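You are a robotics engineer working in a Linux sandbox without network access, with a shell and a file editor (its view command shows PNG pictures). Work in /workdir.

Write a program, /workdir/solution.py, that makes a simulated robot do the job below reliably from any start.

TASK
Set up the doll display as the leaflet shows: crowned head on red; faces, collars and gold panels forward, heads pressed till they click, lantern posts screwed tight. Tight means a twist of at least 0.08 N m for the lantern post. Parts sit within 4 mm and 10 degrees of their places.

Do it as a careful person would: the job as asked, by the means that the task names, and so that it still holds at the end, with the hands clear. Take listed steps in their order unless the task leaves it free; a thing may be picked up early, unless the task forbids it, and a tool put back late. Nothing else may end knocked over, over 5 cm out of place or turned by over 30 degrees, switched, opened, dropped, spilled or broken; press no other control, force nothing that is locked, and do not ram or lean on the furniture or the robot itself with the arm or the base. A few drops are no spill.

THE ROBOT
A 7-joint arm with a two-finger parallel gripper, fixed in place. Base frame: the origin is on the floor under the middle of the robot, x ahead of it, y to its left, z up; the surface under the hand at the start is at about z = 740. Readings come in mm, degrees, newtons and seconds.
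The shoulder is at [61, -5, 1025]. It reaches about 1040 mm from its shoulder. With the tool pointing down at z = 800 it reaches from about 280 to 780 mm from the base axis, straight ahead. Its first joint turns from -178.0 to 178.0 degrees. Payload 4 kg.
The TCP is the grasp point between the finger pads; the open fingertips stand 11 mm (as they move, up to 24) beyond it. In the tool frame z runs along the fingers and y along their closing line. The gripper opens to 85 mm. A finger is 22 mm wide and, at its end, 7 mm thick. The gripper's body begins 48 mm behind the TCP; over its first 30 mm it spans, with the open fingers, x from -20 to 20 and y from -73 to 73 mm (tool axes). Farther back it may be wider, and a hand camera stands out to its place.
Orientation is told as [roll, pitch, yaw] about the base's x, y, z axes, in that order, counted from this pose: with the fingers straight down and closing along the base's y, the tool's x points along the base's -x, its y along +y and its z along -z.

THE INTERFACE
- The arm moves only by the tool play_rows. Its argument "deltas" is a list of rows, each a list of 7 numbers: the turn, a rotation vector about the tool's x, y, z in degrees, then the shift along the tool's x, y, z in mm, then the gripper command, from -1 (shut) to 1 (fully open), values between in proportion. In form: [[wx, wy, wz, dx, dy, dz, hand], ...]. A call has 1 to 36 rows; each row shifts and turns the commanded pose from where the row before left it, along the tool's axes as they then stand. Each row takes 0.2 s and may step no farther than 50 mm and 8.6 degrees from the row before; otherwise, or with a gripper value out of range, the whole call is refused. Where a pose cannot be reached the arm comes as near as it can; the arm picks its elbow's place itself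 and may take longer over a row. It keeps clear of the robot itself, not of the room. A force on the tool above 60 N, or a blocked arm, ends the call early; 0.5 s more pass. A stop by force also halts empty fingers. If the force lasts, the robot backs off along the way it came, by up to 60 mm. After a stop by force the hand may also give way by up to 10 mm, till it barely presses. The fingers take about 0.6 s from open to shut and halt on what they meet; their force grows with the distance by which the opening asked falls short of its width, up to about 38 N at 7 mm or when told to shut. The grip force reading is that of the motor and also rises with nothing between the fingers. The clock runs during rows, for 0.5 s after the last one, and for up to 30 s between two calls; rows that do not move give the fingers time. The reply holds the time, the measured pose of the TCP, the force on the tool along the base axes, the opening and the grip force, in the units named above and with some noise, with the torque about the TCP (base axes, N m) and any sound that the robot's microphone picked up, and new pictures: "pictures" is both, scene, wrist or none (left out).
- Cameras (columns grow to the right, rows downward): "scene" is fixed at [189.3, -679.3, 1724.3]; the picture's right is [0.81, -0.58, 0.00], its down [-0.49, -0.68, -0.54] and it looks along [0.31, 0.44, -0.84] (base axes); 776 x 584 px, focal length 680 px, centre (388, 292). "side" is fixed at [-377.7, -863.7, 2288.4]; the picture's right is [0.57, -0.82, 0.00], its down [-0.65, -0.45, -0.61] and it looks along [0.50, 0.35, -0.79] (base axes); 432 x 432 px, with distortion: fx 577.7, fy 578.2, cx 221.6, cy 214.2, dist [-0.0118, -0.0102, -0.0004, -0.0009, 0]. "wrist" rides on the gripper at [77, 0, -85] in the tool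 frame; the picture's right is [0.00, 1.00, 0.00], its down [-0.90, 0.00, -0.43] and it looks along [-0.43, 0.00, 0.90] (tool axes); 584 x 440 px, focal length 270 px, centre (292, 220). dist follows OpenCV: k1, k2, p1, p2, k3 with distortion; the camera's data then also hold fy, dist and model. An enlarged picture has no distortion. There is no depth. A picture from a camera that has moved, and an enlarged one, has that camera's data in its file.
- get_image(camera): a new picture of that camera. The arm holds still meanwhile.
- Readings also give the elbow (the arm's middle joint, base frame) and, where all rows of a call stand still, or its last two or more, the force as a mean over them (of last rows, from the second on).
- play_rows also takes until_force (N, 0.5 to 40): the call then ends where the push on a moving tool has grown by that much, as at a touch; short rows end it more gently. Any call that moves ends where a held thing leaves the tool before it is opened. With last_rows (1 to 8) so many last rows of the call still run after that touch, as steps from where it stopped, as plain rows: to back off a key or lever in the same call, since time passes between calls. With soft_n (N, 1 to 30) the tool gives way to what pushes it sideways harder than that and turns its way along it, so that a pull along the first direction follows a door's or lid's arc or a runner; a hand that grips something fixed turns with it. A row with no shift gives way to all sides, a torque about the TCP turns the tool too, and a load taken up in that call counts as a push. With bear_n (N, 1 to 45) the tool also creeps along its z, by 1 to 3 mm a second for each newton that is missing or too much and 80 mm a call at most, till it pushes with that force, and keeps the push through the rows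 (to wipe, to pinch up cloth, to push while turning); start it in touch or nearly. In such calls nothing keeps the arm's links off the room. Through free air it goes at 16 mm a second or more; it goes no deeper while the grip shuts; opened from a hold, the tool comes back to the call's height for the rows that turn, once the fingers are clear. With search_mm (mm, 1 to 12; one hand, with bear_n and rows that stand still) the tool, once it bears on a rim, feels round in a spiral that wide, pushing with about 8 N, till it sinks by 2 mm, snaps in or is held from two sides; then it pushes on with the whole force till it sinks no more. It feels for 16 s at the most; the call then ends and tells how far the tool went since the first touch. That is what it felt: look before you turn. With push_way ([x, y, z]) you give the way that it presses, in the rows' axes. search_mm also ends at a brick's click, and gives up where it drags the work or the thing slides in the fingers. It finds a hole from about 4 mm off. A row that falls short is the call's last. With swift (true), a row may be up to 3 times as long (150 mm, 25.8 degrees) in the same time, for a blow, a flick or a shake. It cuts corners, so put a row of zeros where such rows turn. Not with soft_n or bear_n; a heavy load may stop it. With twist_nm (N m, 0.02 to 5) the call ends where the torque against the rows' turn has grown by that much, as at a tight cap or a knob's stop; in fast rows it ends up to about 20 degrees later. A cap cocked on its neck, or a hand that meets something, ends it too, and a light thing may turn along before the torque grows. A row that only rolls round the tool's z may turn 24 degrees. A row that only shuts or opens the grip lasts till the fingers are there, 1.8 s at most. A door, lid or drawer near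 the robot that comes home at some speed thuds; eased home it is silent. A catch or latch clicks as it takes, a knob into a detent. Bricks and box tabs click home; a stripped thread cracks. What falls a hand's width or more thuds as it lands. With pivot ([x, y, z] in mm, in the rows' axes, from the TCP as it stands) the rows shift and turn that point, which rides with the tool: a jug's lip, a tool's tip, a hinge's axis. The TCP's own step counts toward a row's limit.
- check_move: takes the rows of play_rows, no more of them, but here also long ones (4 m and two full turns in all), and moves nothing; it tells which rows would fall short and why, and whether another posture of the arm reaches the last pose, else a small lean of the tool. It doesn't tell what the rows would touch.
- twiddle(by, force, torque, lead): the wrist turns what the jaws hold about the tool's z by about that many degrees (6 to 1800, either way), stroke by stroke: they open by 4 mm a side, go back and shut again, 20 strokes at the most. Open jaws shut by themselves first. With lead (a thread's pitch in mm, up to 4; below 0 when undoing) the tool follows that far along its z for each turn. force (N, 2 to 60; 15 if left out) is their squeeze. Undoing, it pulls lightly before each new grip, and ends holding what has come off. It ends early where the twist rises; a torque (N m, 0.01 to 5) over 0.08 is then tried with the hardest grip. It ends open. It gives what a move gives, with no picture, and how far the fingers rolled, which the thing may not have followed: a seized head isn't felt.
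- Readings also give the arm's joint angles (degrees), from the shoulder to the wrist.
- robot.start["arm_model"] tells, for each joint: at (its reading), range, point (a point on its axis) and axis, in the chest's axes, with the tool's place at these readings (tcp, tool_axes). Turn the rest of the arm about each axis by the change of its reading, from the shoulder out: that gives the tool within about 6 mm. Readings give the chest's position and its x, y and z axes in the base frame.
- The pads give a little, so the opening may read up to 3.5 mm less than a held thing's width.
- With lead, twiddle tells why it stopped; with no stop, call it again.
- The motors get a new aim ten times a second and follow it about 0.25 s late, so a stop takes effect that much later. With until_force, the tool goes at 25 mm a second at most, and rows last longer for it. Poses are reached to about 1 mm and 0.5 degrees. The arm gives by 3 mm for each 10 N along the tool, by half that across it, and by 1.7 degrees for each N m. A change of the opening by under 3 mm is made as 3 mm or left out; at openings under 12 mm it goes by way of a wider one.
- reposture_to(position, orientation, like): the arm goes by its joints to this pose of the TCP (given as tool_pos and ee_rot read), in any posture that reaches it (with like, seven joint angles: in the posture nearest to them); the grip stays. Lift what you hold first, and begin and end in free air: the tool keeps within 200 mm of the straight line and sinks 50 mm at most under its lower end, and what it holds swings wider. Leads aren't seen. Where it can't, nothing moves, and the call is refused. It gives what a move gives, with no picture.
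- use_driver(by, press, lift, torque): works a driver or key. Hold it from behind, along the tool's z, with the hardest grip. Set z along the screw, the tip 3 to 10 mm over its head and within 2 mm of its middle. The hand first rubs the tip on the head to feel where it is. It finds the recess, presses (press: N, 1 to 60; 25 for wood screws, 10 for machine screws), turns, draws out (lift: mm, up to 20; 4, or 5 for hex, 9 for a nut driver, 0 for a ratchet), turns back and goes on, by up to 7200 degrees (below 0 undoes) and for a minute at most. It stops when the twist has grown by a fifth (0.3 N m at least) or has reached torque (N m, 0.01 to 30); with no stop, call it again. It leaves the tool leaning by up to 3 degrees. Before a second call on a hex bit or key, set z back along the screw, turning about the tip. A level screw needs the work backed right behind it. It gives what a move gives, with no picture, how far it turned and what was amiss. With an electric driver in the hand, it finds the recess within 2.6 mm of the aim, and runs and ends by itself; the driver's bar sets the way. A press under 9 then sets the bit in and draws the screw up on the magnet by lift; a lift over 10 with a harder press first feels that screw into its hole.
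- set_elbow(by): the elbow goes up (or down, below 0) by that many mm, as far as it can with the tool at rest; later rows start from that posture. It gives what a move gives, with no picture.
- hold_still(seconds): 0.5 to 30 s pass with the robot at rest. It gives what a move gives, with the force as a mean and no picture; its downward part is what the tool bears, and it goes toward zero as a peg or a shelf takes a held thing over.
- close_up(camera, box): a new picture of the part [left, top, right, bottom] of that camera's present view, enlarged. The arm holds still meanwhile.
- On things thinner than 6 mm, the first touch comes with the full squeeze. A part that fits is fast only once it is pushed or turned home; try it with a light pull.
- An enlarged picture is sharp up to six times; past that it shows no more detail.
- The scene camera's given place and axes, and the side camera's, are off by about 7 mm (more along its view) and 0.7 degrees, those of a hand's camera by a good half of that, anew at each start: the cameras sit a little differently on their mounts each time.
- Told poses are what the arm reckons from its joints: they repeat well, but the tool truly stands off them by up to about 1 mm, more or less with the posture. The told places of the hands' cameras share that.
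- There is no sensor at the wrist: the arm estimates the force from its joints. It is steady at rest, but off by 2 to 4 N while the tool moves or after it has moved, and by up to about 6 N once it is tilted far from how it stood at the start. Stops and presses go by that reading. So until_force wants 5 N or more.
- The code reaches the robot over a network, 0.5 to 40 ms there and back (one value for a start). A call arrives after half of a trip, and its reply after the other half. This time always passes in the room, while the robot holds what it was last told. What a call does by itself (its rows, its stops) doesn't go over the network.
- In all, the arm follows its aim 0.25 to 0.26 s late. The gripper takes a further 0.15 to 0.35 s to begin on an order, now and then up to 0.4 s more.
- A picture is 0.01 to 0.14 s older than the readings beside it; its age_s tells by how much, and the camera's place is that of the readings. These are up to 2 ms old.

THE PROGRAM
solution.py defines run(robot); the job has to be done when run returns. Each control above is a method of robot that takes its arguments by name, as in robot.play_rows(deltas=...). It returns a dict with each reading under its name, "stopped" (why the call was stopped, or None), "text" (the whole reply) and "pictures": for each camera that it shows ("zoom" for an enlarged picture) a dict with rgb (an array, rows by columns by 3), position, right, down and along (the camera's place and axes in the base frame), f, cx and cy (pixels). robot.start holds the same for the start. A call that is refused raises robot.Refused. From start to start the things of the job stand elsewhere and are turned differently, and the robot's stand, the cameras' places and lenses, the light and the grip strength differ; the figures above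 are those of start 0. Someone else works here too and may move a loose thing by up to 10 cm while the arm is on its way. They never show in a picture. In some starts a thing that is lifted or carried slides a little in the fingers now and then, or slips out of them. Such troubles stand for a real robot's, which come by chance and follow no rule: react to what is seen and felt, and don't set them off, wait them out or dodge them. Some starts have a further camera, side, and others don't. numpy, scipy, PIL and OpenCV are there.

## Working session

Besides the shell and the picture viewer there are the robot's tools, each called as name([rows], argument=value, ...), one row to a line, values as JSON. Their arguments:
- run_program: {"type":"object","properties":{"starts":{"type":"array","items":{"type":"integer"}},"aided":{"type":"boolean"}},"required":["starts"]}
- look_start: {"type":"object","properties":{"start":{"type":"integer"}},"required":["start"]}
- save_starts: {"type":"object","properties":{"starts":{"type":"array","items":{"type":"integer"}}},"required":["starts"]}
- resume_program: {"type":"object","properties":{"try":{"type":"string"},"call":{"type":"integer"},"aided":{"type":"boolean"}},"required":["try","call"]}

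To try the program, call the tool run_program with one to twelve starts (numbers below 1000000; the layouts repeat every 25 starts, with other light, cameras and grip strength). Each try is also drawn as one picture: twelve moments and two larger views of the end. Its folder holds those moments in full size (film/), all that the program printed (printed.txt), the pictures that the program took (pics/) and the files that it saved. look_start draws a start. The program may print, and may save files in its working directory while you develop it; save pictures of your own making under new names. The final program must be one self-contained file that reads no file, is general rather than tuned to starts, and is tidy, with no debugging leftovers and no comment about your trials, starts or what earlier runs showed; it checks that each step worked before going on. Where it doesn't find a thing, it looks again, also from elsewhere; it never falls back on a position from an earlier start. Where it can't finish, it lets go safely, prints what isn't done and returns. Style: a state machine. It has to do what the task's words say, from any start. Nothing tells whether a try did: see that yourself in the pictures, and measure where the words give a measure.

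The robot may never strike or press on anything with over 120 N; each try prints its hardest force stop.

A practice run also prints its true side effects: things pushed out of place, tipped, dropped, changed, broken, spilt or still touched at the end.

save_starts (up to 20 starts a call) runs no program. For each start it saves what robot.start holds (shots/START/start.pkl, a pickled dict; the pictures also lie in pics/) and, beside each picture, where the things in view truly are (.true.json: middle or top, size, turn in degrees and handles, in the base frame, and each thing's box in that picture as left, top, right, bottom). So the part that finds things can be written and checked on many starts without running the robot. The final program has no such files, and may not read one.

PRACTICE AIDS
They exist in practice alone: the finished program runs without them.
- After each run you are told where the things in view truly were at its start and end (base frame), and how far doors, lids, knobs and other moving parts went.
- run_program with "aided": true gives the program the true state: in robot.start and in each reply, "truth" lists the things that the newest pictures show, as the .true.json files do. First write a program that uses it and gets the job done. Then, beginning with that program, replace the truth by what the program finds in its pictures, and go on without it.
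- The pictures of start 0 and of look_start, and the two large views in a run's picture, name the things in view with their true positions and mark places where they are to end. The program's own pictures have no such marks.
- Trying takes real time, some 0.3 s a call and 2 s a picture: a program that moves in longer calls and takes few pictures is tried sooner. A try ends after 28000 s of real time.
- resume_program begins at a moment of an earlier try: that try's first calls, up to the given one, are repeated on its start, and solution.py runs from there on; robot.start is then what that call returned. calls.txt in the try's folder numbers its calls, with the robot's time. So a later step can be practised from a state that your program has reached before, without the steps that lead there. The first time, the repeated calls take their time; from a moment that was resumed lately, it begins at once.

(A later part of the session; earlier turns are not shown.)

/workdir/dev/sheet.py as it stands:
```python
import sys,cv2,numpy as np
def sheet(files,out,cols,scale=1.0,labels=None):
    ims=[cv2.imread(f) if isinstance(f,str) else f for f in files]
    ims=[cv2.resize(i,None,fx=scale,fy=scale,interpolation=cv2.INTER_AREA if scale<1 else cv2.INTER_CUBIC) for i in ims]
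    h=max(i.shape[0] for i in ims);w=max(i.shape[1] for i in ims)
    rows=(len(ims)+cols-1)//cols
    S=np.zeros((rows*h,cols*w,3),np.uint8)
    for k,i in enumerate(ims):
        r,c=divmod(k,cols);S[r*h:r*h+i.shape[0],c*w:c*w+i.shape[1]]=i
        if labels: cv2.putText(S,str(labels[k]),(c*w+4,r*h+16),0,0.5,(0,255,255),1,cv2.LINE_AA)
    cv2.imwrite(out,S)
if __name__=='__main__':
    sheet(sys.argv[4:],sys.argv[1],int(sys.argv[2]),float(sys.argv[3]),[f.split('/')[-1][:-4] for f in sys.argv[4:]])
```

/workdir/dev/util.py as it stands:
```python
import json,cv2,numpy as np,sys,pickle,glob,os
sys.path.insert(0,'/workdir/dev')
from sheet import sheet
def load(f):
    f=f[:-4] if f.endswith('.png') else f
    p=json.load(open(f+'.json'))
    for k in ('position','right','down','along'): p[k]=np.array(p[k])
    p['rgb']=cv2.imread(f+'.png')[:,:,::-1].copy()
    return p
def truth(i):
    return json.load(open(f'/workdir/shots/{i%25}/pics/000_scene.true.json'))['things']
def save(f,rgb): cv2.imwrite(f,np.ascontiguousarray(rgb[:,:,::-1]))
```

View /workdir/start0/pics/000_scene.png

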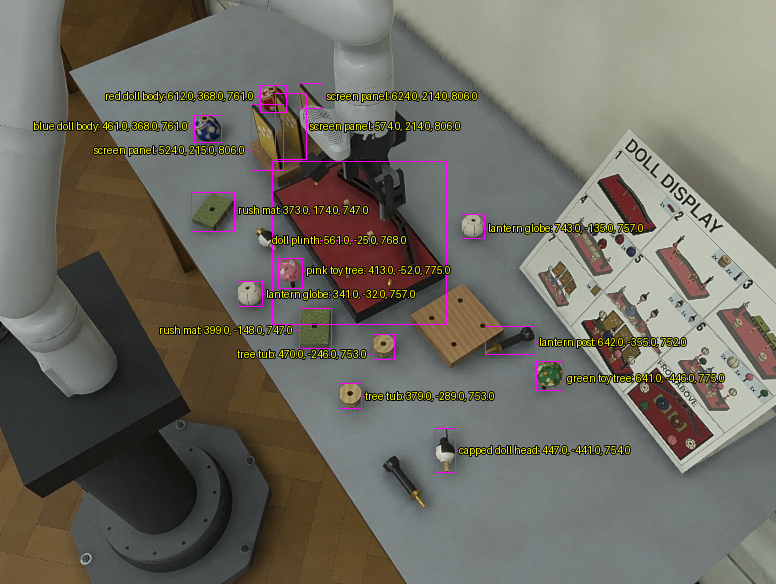

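```bash
cd /workdir; cat dev/meas.py dev/cal0.py dev/bundle.py dev/m_parts.py dev/e3.py dev/leaf.py; ls tmp | head -100; python3 -c "
import json
for t in json.load(open('shots/0/pics/000_scene.true.json'))['things']: print(t)
"
```

```text
# dev: shape measuring with free parameters
import sys;sys.path.insert(0,'/workdir/dev')
from util import *
exec(open('/workdir/src/a_geometry.py').read())
np.set_printoptions(precision=2,suppress=True,linewidth=160)
def campose(p):
    T=np.eye(4);T[:3,:3]=Rotation.from_matrix(np.c_[p['right'],p['down'],p['along']]).as_matrix();T[:3,3]=p['position'];return T
class V:
    def __init__(s,p,gap=85):
        s.rgb=p['rgb'];s.told=campose(p);s.T=s.told;s.f=p['f'];s.c=np.array([p['cx'],p['cy']])-0.5;s.gap=gap
        s.sm=cv2.GaussianBlur(s.rgb.astype(np.float32),(0,0),0.8)
    def proj(s,X,T=None,fs=1):
        L=apply(inverse(s.T if T is None else T),X);return s.c+fs*s.f*L[...,:2]/L[...,2:]
    def ray(s,u,v): return s.T[:3,:3]@np.array([(u-s.c[0])/s.f,(v-s.c[1])/s.f,1])
    def plane(s,u,v,z): d=s.ray(u,v);return s.T[:3,3]+d*(z-s.T[2,3])/d[2]
def find_edges(v,X,Tn,reach,minc=3.0):
    u=v.proj(X);t=unit(v.proj(X+0.1*Tn)-u);n=np.c_[-t[:,1],t[:,0]]
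    k=int(np.ceil(reach))+2
    o=np.arange(-k,k+0.1,0.5)
    prof=0
    for a in (-1.5,0,1.5):
        g=(u[:,None]+a*t[:,None]+o[None,:,None]*n[:,None]).astype(np.float32)
        prof=prof+cv2.remap(v.sm,g[...,0],g[...,1],cv2.INTER_CUBIC,borderMode=cv2.BORDER_REPLICATE)/3
    gr=np.linalg.norm(prof[:,2:]-prof[:,:-2],axis=-1);o=o[1:-1]
    pk=(gr[:,1:-1]>=gr[:,:-2])&(gr[:,1:-1]>gr[:,2:])
    sc=pk*np.sqrt(gr[:,1:-1])*np.exp(-0.5*(o[1:-1]/reach*1.5)**2)
    j=sc.argmax(1)+1;i=np.arange(len(j))
    a,b,c=gr[i,j-1],gr[i,j],gr[i,j+1]
    off=o[j]+0.25*(a-c)/np.minimum(a-2*b+c,-1e-6)
    H,W=v.rgb.shape[:2]
    ok=(sc.max(1)>0)&(b>minc)&(abs(off)<reach)&(u>3).all(1)&(u[:,0]<W-4)&(u[:,1]<H-4)
    return ok,u+off[:,None]*n,n,b
def overlay(v,shape,pose,scale=1.5,box=None):
    X,Tn=shape.edges(apply(inverse(pose),v.T[:3,3]));u=v.proj(apply(pose,X))
    im=cv2.resize(v.rgb[:,:,::-1],None,fx=scale,fy=scale,interpolation=cv2.INTER_CUBIC).copy()
    for p in ((u+0.5)*scale-0.5):
        if abs(p).max()<5000: cv2.circle(im,tuple(np.round(p*16).astype(int)),12,(255,255,0),-1,cv2.LINE_AA,4)
    if box=='auto':
        lo=np.maximum((u.min(0)*scale-15).astype(int),0);hi=(u.max(0)*scale+15).astype(int);im=im[lo[1]:hi[1],lo[0]:hi[0]]
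    return im
def rectangle(width, depth, pose):
    return outline(apply(pose, [(x * width / 2, y * depth / 2, 0) for x, y in ((-1, -1), (1, -1), (1, 1), (-1, 1))]),1e-6)
def circle(radius, pose):
    angles = np.linspace(0, 2 * np.pi, 60, endpoint=False)
    spokes = np.c_[np.cos(angles), np.sin(angles), 0 * angles]
    return apply(pose, radius * spokes), np.cross(UP, spokes) @ pose[:3, :3].T
exec(open('/workdir/dev/meas.py').read())
L=pickle.load(open('/workdir/runs/006_start0/log.pkl','rb'))
def felt_edges(v,x,reach):
    P=shift(x[6],x[7],0)@turn('z',x[8])
    X,Tn=rectangle(x[10],x[11],shift(0,0,x[9]))
    red=(v.rgb[...,0].astype(np.float32)-v.rgb[...,1])
    sm=v.sm; v.sm=cv2.GaussianBlur(red,(0,0),0.8)[...,None].repeat(3,2)
    v.T=v.told@motion(x[:6])
    ok,u,n,b=find_edges(v,apply(P,X),Tn@P[:3,:3].T,reach,10)
    v.sm=sm
    return ok,u,n
def solve(Vs,free):
    x=np.array([0,0,0,0,0,0,561,-25,-93,762,312,172,1.])
    for reach in (14,8,4,2):
        obs=[felt_edges(v,x,reach) for v in Vs]
        def res(y,split=False):
            z=x.copy();z[free]=y
            P=shift(z[6],z[7],0)@turn('z',z[8]);X=apply(P,rectangle(z[10],z[11],shift(0,0,z[9]))[0])
            r=[np.sum((v.proj(X,v.told@motion(z[:6]),z[12])-u)*n,1)[ok] for v,(ok,u,n) in zip(Vs,obs)]
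            return r if split else np.concatenate(r)
        s=least_squares(res,x[free],loss='cauchy',f_scale=reach/6);x[free]=s.x
    print(x,x[12]-1,[round(float(np.median(abs(r))),2) for r in res(s.x,True)])
    return x
if __name__=='__main__':
  for tag in ('plinthz','plinth'):
    Vs=[V(l['pic']) for l in L if l['tag']==tag]
    solve(Vs,list(range(12)));solve(Vs,list(range(13)));solve(Vs,[0,1,2,3,4,5,6,7,8,10,11]);solve(Vs,[0,1,2,3,4,5,6,7,8,9])
exec(open('/workdir/dev/meas.py').read())
from scipy.spatial import cKDTree
CAL=motion(np.array([-3.42,3.6,-8.6,0.16,-0.32,0]))
L6=pickle.load(open('/workdir/runs/006_start0/log.pkl','rb'))
L7=pickle.load(open('/workdir/runs/007_start0/log.pkl','rb'))
def views(L,*tags):
    out=[]
    for l in L:
        if l['tag'] in tags:
            v=V(l['pic']);v.T=v.T0=v.told@CAL;v.key=tuple(np.round(v.told[:3,3]/5));out.append(v)
    return out
def bundle(make,P,pose,Vs,fixed=(),reaches=(14,10,7,5,3,3,2,2),pose_sig=(50,50,50,1e-3,1e-3,50),vsig=0.6,minc=3,psig=3):
    names=[k for k in P if k not in fixed];keys=sorted({v.key for v in Vs});off={k:np.zeros(3) for k in keys}
    P0=dict(P);pose0=pose.copy()
    n=len(names);N=n+6+3*len(keys)
    for reach in reaches:
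        sh=make(**P);pert=[make(**{**P,k:P[k]+0.02}) for k in names]
        H=np.zeros((N,N));g=np.zeros(N);rs=[]
        for v in Vs:
            v.T=nudged(v.T0,np.r_[off[v.key],0,0,0]);eye=apply(inverse(pose),v.T[:3,3])
            X,Tn=sh.edges(eye);Xw=apply(pose,X);front=apply(inverse(v.T),Xw)[:,2]>30
            ok,u,nn,b=find_edges(v,Xw,Tn@pose[:3,:3].T,reach,minc);ok&=front
            if ok.sum()<5: continue
            X,Xw,u,nn=X[ok],Xw[ok],u[ok],nn[ok];p=v.proj(Xw);r=np.sum((u-p)*nn,1);J=np.zeros((len(r),N))
            for i,s in enumerate(pert):
                Y=np.vstack([l[0] for l in s.marks+[l for so in s.solids if so.crisp for l in so.edges(eye)]]);d,j=cKDTree(Y).query(X)
                J[:,i]=np.where(d<0.1,np.sum((v.proj(apply(pose,Y[j]))-p)*nn,1)/0.02,0)
            for i in range(6):
                J[:,n+i]=np.sum((v.proj(apply(nudged(pose,np.eye(6)[i]*.01),X))-p)*nn,1)/.01
            k=n+6+3*keys.index(v.key);J[:,k:k+3]=-J[:,n:n+3]
            w=1/(1+(r/(reach/4))**2)**2/4
            H+=J.T@(J*w[:,None]);g+=J.T@(w*r);rs.append(r)
        pr=np.r_[[1/psig**2]*n,1/np.array(pose_sig)**2,[1/vsig**2]*(3*len(keys))]
        x=np.r_[[P[k]-P0[k] for k in names],difference(pose,pose0),np.concatenate([off[k] for k in keys])]
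        d=np.linalg.solve(H+np.diag(pr),g-pr*x)
        for i,k in enumerate(names): P[k]+=d[i]
        pose=nudged(pose,d[n:n+6])
        for i,k in enumerate(keys): off[k]+=d[n+6+3*i:n+9+3*i]
    print({k:round(float(x),2) for k,x in P.items()});print('pose',pose[:3,3],'yaw',round(heading(pose[:3,0]),2),'lean',round(lean(pose),2),'med res',np.median(abs(np.concatenate(rs))).round(2),'offs',np.array(list(off.values())).std(0))
    return make(**P),pose
exec(open('/workdir/dev/bundle.py').read())
import sys
def V5(*n):
    out=[]
    for k in n:
        v=V(load('/workdir/runs/005_start0/pics/%03d_zoom'%k));v.T=v.T0=v.told@CAL;v.key=tuple(np.round(v.told[:3,3]/5));out.append(v)
    return out
def at(x,y,yaw=0,z=740.7): return shift(x-0.8,y+1.5,z)@turn('z',yaw)
ims=[]
def show(Vs,s,pose,idx): 
    for i in idx:
        im=overlay(Vs[i],s,pose,1.5,'auto');k=380/max(im.shape[:2]);ims.append(cv2.resize(im,None,fx=k,fy=k,interpolation=cv2.INTER_AREA))
R=(16,12,8,6,4,3,2,2)
w=sys.argv[1:]
if 'tub' in w:
    def make(r0,r1,h,c1,c2,cd): return Shape([Lathe([(0,0,'w'),(r0,0,'w'),(r1,h,'w'),(0,h,'w')])],[circle(c1,shift(0,0,h)),circle(c2,shift(0,0,h-cd))])
    Vs=views(L7,'tub')+views(L6,'tub')+V5(2);s,p=bundle(make,dict(r0=15.5,r1=17,h=26,c1=5.2,c2=4.2,cd=1),at(470,-246),Vs,reaches=R);show(Vs,s,p,(0,1,5))
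if 'mat' in w:
    def make(a,b,h,hw): return Shape([Box((a,b,h),'m')],[rectangle(hw,hw,shift(0,0,h))])
    Vs=views(L7,'mat')+views(L6,'mat')+V5(4);s,p=bundle(make,dict(a=70,b=48,h=14,hw=9),at(399,-148,-124),Vs,reaches=R);show(Vs,s,p,(1,2))
if 'pink' in w:
    def make(r,hh,c,tr): return Shape([rod(tr,34,'w'),Lathe(arc(r,hh,c,c-hh,c+hh,'p',20))])
    Vs=views(L7,'pink')+views(L6,'tree')+V5(7);s,p=bundle(make,dict(r=20,hh=20,c=50,tr=4),at(413,-52),Vs,reaches=R);show(Vs,s,p,(1,5))
if 'globe' in w:
    def make(r,hh,h,c1,c2): return Shape([Lathe([(0,0,'w')]+arc(r,hh,h/2,0,h,'p')+[(0,h,'w')])],[circle(c1,shift(0,0,h)),circle(c2,shift(0,0,h-1))])
    Vs=views(L6,'globe')+V5(11);s,p=bundle(make,dict(r=21,hh=21,h=34,c1=4.4,c2=3.4),at(341,-32),Vs,reaches=R,pose_sig=(50,50,.3,1e-3,1e-3,1));show(Vs,s,p,(0,1))
if 'blue' in w:
    def make(r,hu,hl,c,h,tr,hw,hb): return Shape([Lathe([(0,0,'w')]+arc(r,hl,c,0,c,'p',5)[:-1]+arc(r,hu,c,c,hb,'p')+[(0,hb,'w')]),rod(tr,h-hb+1,'w',shift(0,0,hb-1))],[rectangle(hw,hw,shift(0,0,h))])
    Vs=views(L7,'blue')+views(L6,'body')[:1]+V5(29,31);s,p=bundle(make,dict(r=26,hu=27,hl=24,c=16,h=43,tr=9,hw=9,hb=41.5),at(461,368,-108),Vs,reaches=R,pose_sig=(50,50,.3,1e-3,1e-3,5));show(Vs,s,p,(0,1,2,4))
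def lying(x,y,yaw,z,half): return shift(x,y,z)@turn('z',yaw)@turn('y',90)@shift(0,0,-half)
def axis_from(v,a,b,z):
    A,B=v.plane(*a,z),v.plane(*b,z);return shift(*A)@turn('z',heading(B-A))@turn('y',90)
if 'post' in w:
    def make(rf,h1,r2,h2,rs,h3,rc,h4,rp,h5): return Shape([Lathe([(0,0,'b'),(rf,0,'b'),(rf,h1,'b'),(r2,h2,'b'),(rs,h2,'b'),(rs,h3,'g'),(rc,h4,'g'),(rp,h4,'g'),(rp,h5-.8,'g'),(rp-.8,h5,'g'),(0,h5,'g')])])
    Vs=views(L7,'post')+V5(14);p=axis_from(Vs[-1],(459,160),(123,180),753)
    s,p=bundle(make,dict(rf=12.5,h1=9,r2=9,h2=14,rs=7.5,h3=60,rc=11,h4=66,rp=3,h5=84),p,Vs,reaches=R,pose_sig=(50,50,5,5,5,50));show(Vs,s,p,(0,1,2,4))
for n,k,a,b in (('crown',9,(258,163),(467,150)),('cap',16,(825-584,175),(965-584,270))):
  if n in w:
    def make(r,hh,c,rn,hn,rp,lp,r1,r2,h1,h2): return Shape([Lathe([(0,-lp,'w'),(rp-.8,-lp,'w'),(rp,-lp+1,'w'),(rp,0,'w'),(0,0,'w')]),rod(rn,hn,'w'),Lathe(arc(r,hh,c,c-hh,c+hh,'p',20)),Lathe([(0,h1,'g'),(r1,h1,'g'),(r2,h2,'g'),(0,h2,'g')])])
    Vs=views(L7,n)+V5(k);p=axis_from(Vs[-1],a,b,755)
    s,p=bundle(make,dict(r=14.5,hh=14.5,c=15.5,rn=8,hn=3,rp=4,lp=13,r1=6,r2=8.5 if n=='crown' else 5.5,h1=28.5,h2=35),p,Vs,reaches=R,pose_sig=(50,50,5,5,5,50));show(Vs,s,p,(1,2,-1));print(p.round(3))
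if 'block' in w:
    def make(a,b,h,hx,hy,hr): return Shape([Box((a,b,h),'m')],[circle(hr,shift(i*hx,j*hy,h)) for i in(-1,1) for j in(-1,1)])
    Vs=views(L7,'block')+V5(21);v=Vs[-1]
    print([v.plane(*u,760).round(1) for u in ((171,11),(503,10),(453,322),(188,320),(246,94),(419,94),(399,263),(246,263))])
    c=np.mean([v.plane(*u,760) for u in ((246,94),(419,94),(399,263),(246,263))],0)
    s,p=bundle(make,dict(a=110,b=110,h=20,hx=32,hy=32,hr=4.5),shift(c[0],c[1],740.7),Vs,reaches=R,pose_sig=(50,50,.3,1e-3,1e-3,5));show(Vs,s,p,(1,2))
if 'rack' in w:
    def make(a,b,h,pw,pt,ph,sp): return Shape([Box((a,b,h),'m')]+[Box((pw,pt,ph),'b',shift(0,i*sp,4)) for i in(-1,0,1)])
    Vs=views(L7,'rack')+V5(27)
    s,p=bundle(make,dict(a=104,b=136,h=24,pw=82,pt=6,ph=125,sp=50),at(574,214,-91),Vs,reaches=R,pose_sig=(50,50,.3,1e-3,1e-3,5));show(Vs,s,p,(0,1,3))
sheet(ims,'/workdir/tmp/a.png',5)
def run(robot):
    a=Arm(robot);first(a)
    PL=shift(561,-25,762)@turn('z',-93)
    C=PL[:3,3]
    # wide-baseline calibration views
    for p,yaw,tilt in (([560,130,960],180,0),([560,-180,960],180,0),([470,-25,960],180,0),([540,-130,960],90,0),([580,80,960],-90,0),([600,-25,930],180,25),([560,60,960],30,0)):
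        a.travel(tool(p,yaw,tilt));a.snap('cal');a.snap('calz',C,170)
    # high zooms of plinth features
    for yaw,tilt in ((180,-20),(180,20),(100,-20)):
        a.travel(viewing(C,270,yaw,tilt))
        for n,x,rad in (('stud',(-130,-10,6),14),('stud',(130,-10,6),14),('dowel',(-80,-60,6),14),('dowel',(80,-60,6),14),('peg',(-40,6,20),25),('peg',(40,6,20),25),('slot',(0,68,15),45),('slot',(-83,53,15),45),('slot',(83,53,15),45)):
            a.snap(n,apply(PL,x),rad)
    for n,X,rad in (('tub',[470,-246,753],26),('mat',[399,-148,747],45),('pink',[413,-52,775],42),('green',[641,-446,775],42),('globe',[743,-135,757],28),('crown',[436,51,754],36),('cap',[447,-441,754],40),('post',[384,-443,752],48),('blue',[461,368,761],34),('red',[612,368,761],34),('rack',[574,214,800],110),('block',[607,-288,750],80)):
        az=heading(np.array(X)-SHOULDER)
        for yaw,tilt in ((180,20),(180,-20),(90,-20),(-90,-20),(20,0)):
            T=viewing(X,330 if n in('rack','blue','red') else 280,az+yaw,tilt);q=posture(T)
            if q is None or q[4]>112 or q[4]<15: continue
            if n in('green','globe','block') and T[0,3]>640: continue
            a.travel(T,3,tag='');a.snap(n,X,rad)
    # positioning test
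    T=tool([480,-130,900],170);a.travel(T,5)
    for k in (0,1):
        for d in (0.3,0.3,0.3,0.3,-0.3,-0.3,-0.3,-0.3):
            e=np.zeros(6);e[k]=d;a.go(nudged(a.aim,e),tag='step%d %.1f'%(k,d))
    for i in range(3):
        a.go(nudged(a.aim,[0,0,-20,0,0,0]),step=5,tag='down',until_force=6)
    a.go(T,tag='up');a.go(T,still=3,tag='still')
    a.dump()
import cv2,numpy as np,sys
sys.path.insert(0,'dev')
from sheet import sheet
outs=[]
ref=cv2.imread('shots/9/pics/000_scene.png')
src=np.float32([[510,55],[776,115],[730,356],[443,253]])
H0=cv2.getPerspectiveTransform(src,np.float32([[0,0],[460,0],[460,400],[0,400]]))
R=cv2.warpPerspective(ref,H0,(460,400),flags=cv2.INTER_CUBIC)
k0,d0=cv2.SIFT_create().detectAndCompute(R,None)
s=cv2.AffineFeature_create(cv2.SIFT_create(),2)
for i in range(25):
    im=cv2.imread(f'shots/{i}/pics/000_scene.png')
    k,d=s.detectAndCompute(im,None)
    m=cv2.BFMatcher().knnMatch(d,d0,k=2)
    m=[a[0] for a in m if a[0].distance<0.7*a[1].distance]
    H,inl=cv2.findHomography(np.float32([k[a.queryIdx].pt for a in m]),np.float32([k0[a.trainIdx].pt for a in m]),cv2.USAC_MAGSAC,3)
    outs.append(cv2.warpPerspective(im,H,(460,400),flags=cv2.INTER_CUBIC)[150:,:])
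sheet(outs,'tmp/a.png',5,0.7,list(range(25)))
a.png
b.png
{'name': 'doll plinth', 'centre': [561.0, -25.0, 768.0], 'size': [320.0, 180.0, 56.0], 'yaw': -93.0, 'tilt': 0, 'foot_top_z': [740.0, 796.0], 'box': [272, 161, 446, 324]}
{'name': 'screen panel', 'centre': [524.0, 215.0, 806.0], 'size': [82.0, 6.0, 125.0], 'yaw': -91.0, 'tilt': 0, 'foot_top_z': [744.0, 869.0], 'box': [251, 104, 283, 170]}
{'name': 'screen panel', 'centre': [574.0, 214.0, 806.0], 'size': [82.0, 6.0, 125.0], 'yaw': -91.0, 'tilt': 0, 'foot_top_z': [744.0, 869.0], 'box': [275, 93, 306, 159]}
{'name': 'screen panel', 'centre': [624.0, 214.0, 806.0], 'size': [82.0, 6.0, 125.0], 'yaw': -91.0, 'tilt': 0, 'foot_top_z': [744.0, 869.0], 'box': [299, 83, 323, 108]}
{'name': 'rush mat', 'centre': [399.0, -148.0, 747.0], 'size': [70.0, 48.0, 14.0], 'yaw': -124.0, 'tilt': 0, 'foot_top_z': [740.0, 754.0], 'box': [299, 308, 331, 348]}
{'name': 'blue doll body', 'centre': [461.0, 368.0, 761.0], 'size': [52.0, 52.0, 43.0], 'yaw': -108.0, 'tilt': 0, 'foot_top_z': [740.0, 783.0], 'box': [194, 115, 221, 142]}
{'name': 'tree tub', 'centre': [470.0, -246.0, 753.0], 'size': [34.0, 34.0, 26.0], 'yaw': -126.0, 'tilt': 0, 'foot_top_z': [740.0, 766.0], 'box': [373, 334, 394, 359]}
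{'name': 'green toy tree', 'centre': [641.0, -446.0, 775.0], 'size': [40.0, 40.0, 70.0], 'yaw': 40.0, 'tilt': 0, 'foot_top_z': [740.0, 810.0], 'box': [536, 361, 563, 390]}
{'name': 'lantern globe', 'centre': [743.0, -135.0, 757.0], 'size': [42.0, 42.0, 34.0], 'yaw': 59.0, 'tilt': 0, 'foot_top_z': [740.0, 774.0], 'box': [461, 214, 484, 238]}
{'name': 'rush mat', 'centre': [373.0, 174.0, 747.0], 'size': [70.0, 48.0, 14.0], 'yaw': -149.0, 'tilt': 0, 'foot_top_z': [740.0, 754.0], 'box': [191, 192, 234, 231]}
{'name': 'red doll body', 'centre': [612.0, 368.0, 761.0], 'size': [52.0, 52.0, 43.0], 'yaw': -112.0, 'tilt': 0, 'foot_top_z': [740.0, 783.0], 'box': [260, 85, 286, 112]}
{'name': 'tree tub', 'centre': [379.0, -289.0, 753.0], 'size': [34.0, 34.0, 26.0], 'yaw': -85.0, 'tilt': 0, 'foot_top_z': [740.0, 766.0], 'box': [339, 383, 361, 408]}
{'name': 'pink toy tree', 'centre': [413.0, -52.0, 775.0], 'size': [40.0, 40.0, 70.0], 'yaw': 61.0, 'tilt': 0, 'foot_top_z': [740.0, 810.0], 'box': [278, 258, 302, 288]}
{'name': 'lantern globe', 'centre': [341.0, -32.0, 757.0], 'size': [42.0, 42.0, 34.0], 'yaw': -2.0, 'tilt': 0, 'foot_top_z': [740.0, 774.0], 'box': [237, 281, 262, 306]}
{'name': 'capped doll head', 'centre': [447.0, -441.0, 754.0], 'size': [29.0, 29.0, 66.0], 'yaw': 18.0, 'tilt': 91, 'foot_top_z': [740.0, 769.0], 'box': [435, 428, 455, 472]}
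{'name': 'lantern post', 'centre': [642.0, -355.0, 752.0], 'size': [25.0, 25.0, 84.0], 'yaw': 171.0, 'tilt': 92, 'foot_top_z': [738.0, 765.0], 'box': [485, 326, 535, 354]}
```

```bash
cd /workdir; python3 -c "
import sys;sys.path.insert(0,'dev')
from util import *
import glob
print(glob.glob('runs/*'))
for r in ('003','004','005'):
    print(r,[os.path.basename(f) for f in sorted(glob.glob(f'runs/{r}_start0/pics/*.png'))])
L=pickle.load(open('runs/006_start0/log.pkl','rb'));print([l['tag'] for l in L])
L=pickle.load(open('runs/007_start0/log.pkl','rb'));print([l['tag'] for l in L])
"; ls runs; cat runs/007_start0/printed.txt | tail -25 | cut -c1-250
```

```text
['runs/003_start0', 'runs/006_start0', 'runs/007_start0', 'runs/004_start0', 'runs/005_start0']
003 ['000_scene.png', '000_side.png', '000_wrist.png', '001_zoom.png', '002_zoom.png']
004 ['000_scene.png', '000_side.png', '000_wrist.png', '001_zoom.png', '002_zoom.png', '003_zoom.png', '004_zoom.png', '005_zoom.png', '006_zoom.png', '007_zoom.png', '008_zoom.png', '009_wrist.png']
005 ['000_scene.png', '000_side.png', '000_wrist.png', '002_zoom.png', '004_zoom.png', '007_zoom.png', '009_zoom.png', '011_zoom.png', '014_zoom.png', '016_zoom.png', '018_zoom.png', '021_zoom.png', '023_zoom.png', '027_zoom.png', '029_zoom.png', '031_zoom.png']
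['plinth', 'plinthz', 'plinth', 'plinthz', 'plinth', 'plinthz', 'plinth', 'plinthz', 'plinth', 'plinthz', 'plinth', 'plinthz', 'plinth', 'plinthz', 'plinth', 'plinthz', 'hand', 'fingers', 'fingersz', 'hand', 'fingers', 'fingersz', 'hand', 'fingers', 'fingersz', 'hand', 'hand', 'hand', 'tub', 'mat', 'tree', 'globe', 'body', 'body']
['cal', 'calz', 'cal', 'calz', 'cal', 'calz', 'cal', 'calz', 'cal', 'calz', 'cal', 'calz', 'cal', 'calz', 'stud', 'stud', 'dowel', 'dowel', 'peg', 'peg', 'slot', 'slot', 'slot', 'stud', 'stud', 'dowel', 'dowel', 'peg', 'peg', 'slot', 'slot', 'slot', 'stud', 'stud', 'dowel', 'dowel', 'peg', 'peg', 'slot', 'slot', 'slot', 'tub', 'tub', 'tub', 'tub', 'tub', 'mat', 'mat', 'mat', 'mat', 'mat', 'pink', 'pink', 'pink', 'pink', 'pink', 'green', 'green', 'crown', 'crown', 'crown', 'crown', 'crown', 'cap', 'cap', 'cap', 'cap', 'post', 'post', 'post', 'post', 'blue', 'blue', 'blue', 'blue', 'red', 'red', 'rack', 'rack', 'rack', 'rack', 'block', 'block', 'block']
003_start0
004_start0
005_start0
006_start0
007_start0
travel t 34.0 err [-0.   0.1 -0.2  0.2 -0.  -0.2] F [-0.3, -0.3, 0.0] T [0.11, -0.17, -0.17] gap 85.2 0.1 q3 1.7  []
travel t 36.4 err [-0.7  0.3 -0.1 -0.1 -0.   0.1] F [-1.8, -0.6, 0.4] T [0.07, -0.35, -0.24] gap 85.2 0.1 q3 -1.4  []
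travel t 39.3 err [-0.   0.6 -0.5 -0.   0.2 -0.2] F [-1.0, -1.4, -0.3] T [0.06, -0.17, -0.2] gap 85.2 0.1 q3 13.0  []
travel t 258.6 err [ 1.3  0.4  0.2 -0.2  0.1  0.1] F [-1.8, -0.9, 0.3] T [0.1, -0.43, -0.12] gap 85.2 0.1 q3 -15.7  []
step0 0.3 t 259.2 err [ 0.7  0.5  0.3 -0.2  0.   0.1] F [-1.8, -0.7, 0.3] T [0.05, -0.38, -0.12] gap 85.2 0.2 q3 -15.7  []
step0 0.3 t 260.0 err [ 0.5  0.5  0.4 -0.2  0.  -0. ] F [-1.9, -0.8, 0.4] T [0.06, -0.39, -0.12] gap 85.2 0.0 q3 -15.7  []
step0 0.3 t 260.7 err [ 1.9  0.8  0.3 -0.2  0.  -0. ] F [-1.8, -0.8, -0.4] T [0.16, -0.38, -0.11] gap 85.2 0.1 q3 -15.7  []
step0 0.3 t 261.4 err [ 1.4  0.8  0.3 -0.2  0.  -0. ] F [-1.8, -0.9, -0.4] T [0.17, -0.38, -0.11] gap 85.2 0.1 q3 -15.7  []
step0 -0.3 t 262.1 err [ 1.7  0.8  0.3 -0.2  0.  -0. ] F [-1.7, -0.9, -0.4] T [0.16, -0.37, -0.1] gap 85.2 0.0 q3 -15.7  []
step0 -0.3 t 262.8 err [ 0.4  0.7  0.3 -0.2  0.  -0. ] F [-2.0, -0.1, -0.7] T [0.06, -0.48, -0.01] gap 85.2 0.1 q3 -15.7  []
step0 -0.3 t 263.5 err [ 1.2  0.9  0.1 -0.2  0.  -0. ] F [-2.4, 0.0, -0.7] T [0.04, -0.48, -0.01] gap 85.2 0.0 q3 -15.7  []
step0 -0.3 t 264.2 err [ 1.1 -0.1 -0.1 -0.2  0.   0.1] F [-1.5, 0.6, -0.4] T [-0.03, -0.29, -0.02] gap 85.2 0.0 q3 -15.7  []
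step1 0.3 t 264.9 err [ 1.6  0.4  0.  -0.2  0.  -0. ] F [-1.8, 0.9, -0.4] T [-0.03, -0.35, -0.08] gap 85.2 0.1 q3 -15.7  []
step1 0.3 t 265.6 err [ 0.8  0.6 -0.1 -0.3  0.2  0. ] F [-1.7, 0.5, -0.4] T [-0.05, -0.3, -0.22] gap 85.2 0.0 q3 -18.0  []
step1 0.3 t 266.3 err [ 0.9  0.6 -0.1 -0.2  0.1  0. ] F [-1.6, 0.5, -0.1] T [-0.03, -0.26, -0.22] gap 85.2 0.1 q3 -18.0  []
step1 0.3 t 267.0 err [ 0.9  0.3  0.  -0.2  0.  -0. ] F [-1.6, 0.5, -0.1] T [-0.04, -0.26, -0.22] gap 85.2 0.0 q3 -18.0  []
step1 -0.3 t 267.7 err [ 0.9  0.5  0.  -0.2  0.  -0. ] F [-1.5, 0.4, -0.1] T [-0.03, -0.26, -0.22] gap 85.2 0.0 q3 -18.0  []
step1 -0.3 t 268.4 err [ 0.9  0.9  0.  -0.2  0.1  0. ] F [-1.6, 0.4, -0.2] T [-0.02, -0.26, -0.22] gap 85.2 0.1 q3 -18.0  []
step1 -0.3 t 269.2 err [ 0.9  1.2  0.  -0.2  0.1  0. ] F [-1.9, 0.7, 0.0] T [-0.06, -0.31, -0.22] gap 85.2 0.1 q3 -18.0  []
step1 -0.3 t 269.9 err [ 1.  -0.2  0.1 -0.2  0.  -0. ] F [-2.4, 0.7, -0.2] T [-0.1, -0.44, -0.08] gap 85.2 0.0 q3 -18.0  []
down t 271.2 err [ 1.4  0.8 -0.5 -0.2  0.1  0.1] F [-1.6, -0.3, -0.3] T [-0.08, -0.35, 0.01] gap 85.2 0.2 q3 -17.3  []
down t 272.5 err [ 1.2  0.7  0.1 -0.2  0.  -0. ] F [-1.0, -0.7, 0.4] T [0.12, -0.24, -0.11] gap 85.2 0.1 q3 -16.6  []
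down t 273.8 err [ 0.9  0.7  0.2 -0.2  0.1  0.1] F [-1.2, -0.5, 1.7] T [0.01, -0.2, -0.1] gap 85.2 0.0 q3 -15.8  []
up t 274.7 err [ 1.   0.4  0.6 -0.2 -0.1  0.1] F [-1.2, 0.1, 0.1] T [0.01, -0.29, -0.14] gap 85.2 0.1 q3 -17.3  []
still t 276.0 err [ 1.3  0.4  0.  -0.1  0.2  0.1] F [-0.4, -0.3, 0.8] T [0.07, -0.14, -0.15] gap 85.2 0.1 q3 -17.3  [('mean force', [-0.38, -0.34, 0.78])]
```

```bash
cd /workdir; python3 dev/sheet.py tmp/a.png 3 1.0 runs/004_start0/pics/00[1-6]_zoom.png; python3 -c "
import sys;sys.path.insert(0,'dev')
from util import *
L=pickle.load(open('runs/006_start0/log.pkl','rb'))
sheet([l['pic']['rgb'][:,:,::-1].copy() for l in L if l['tag'] in('hand','fingers')],'tmp/b.png',3,0.8)
"
```

```text
(no output)
```

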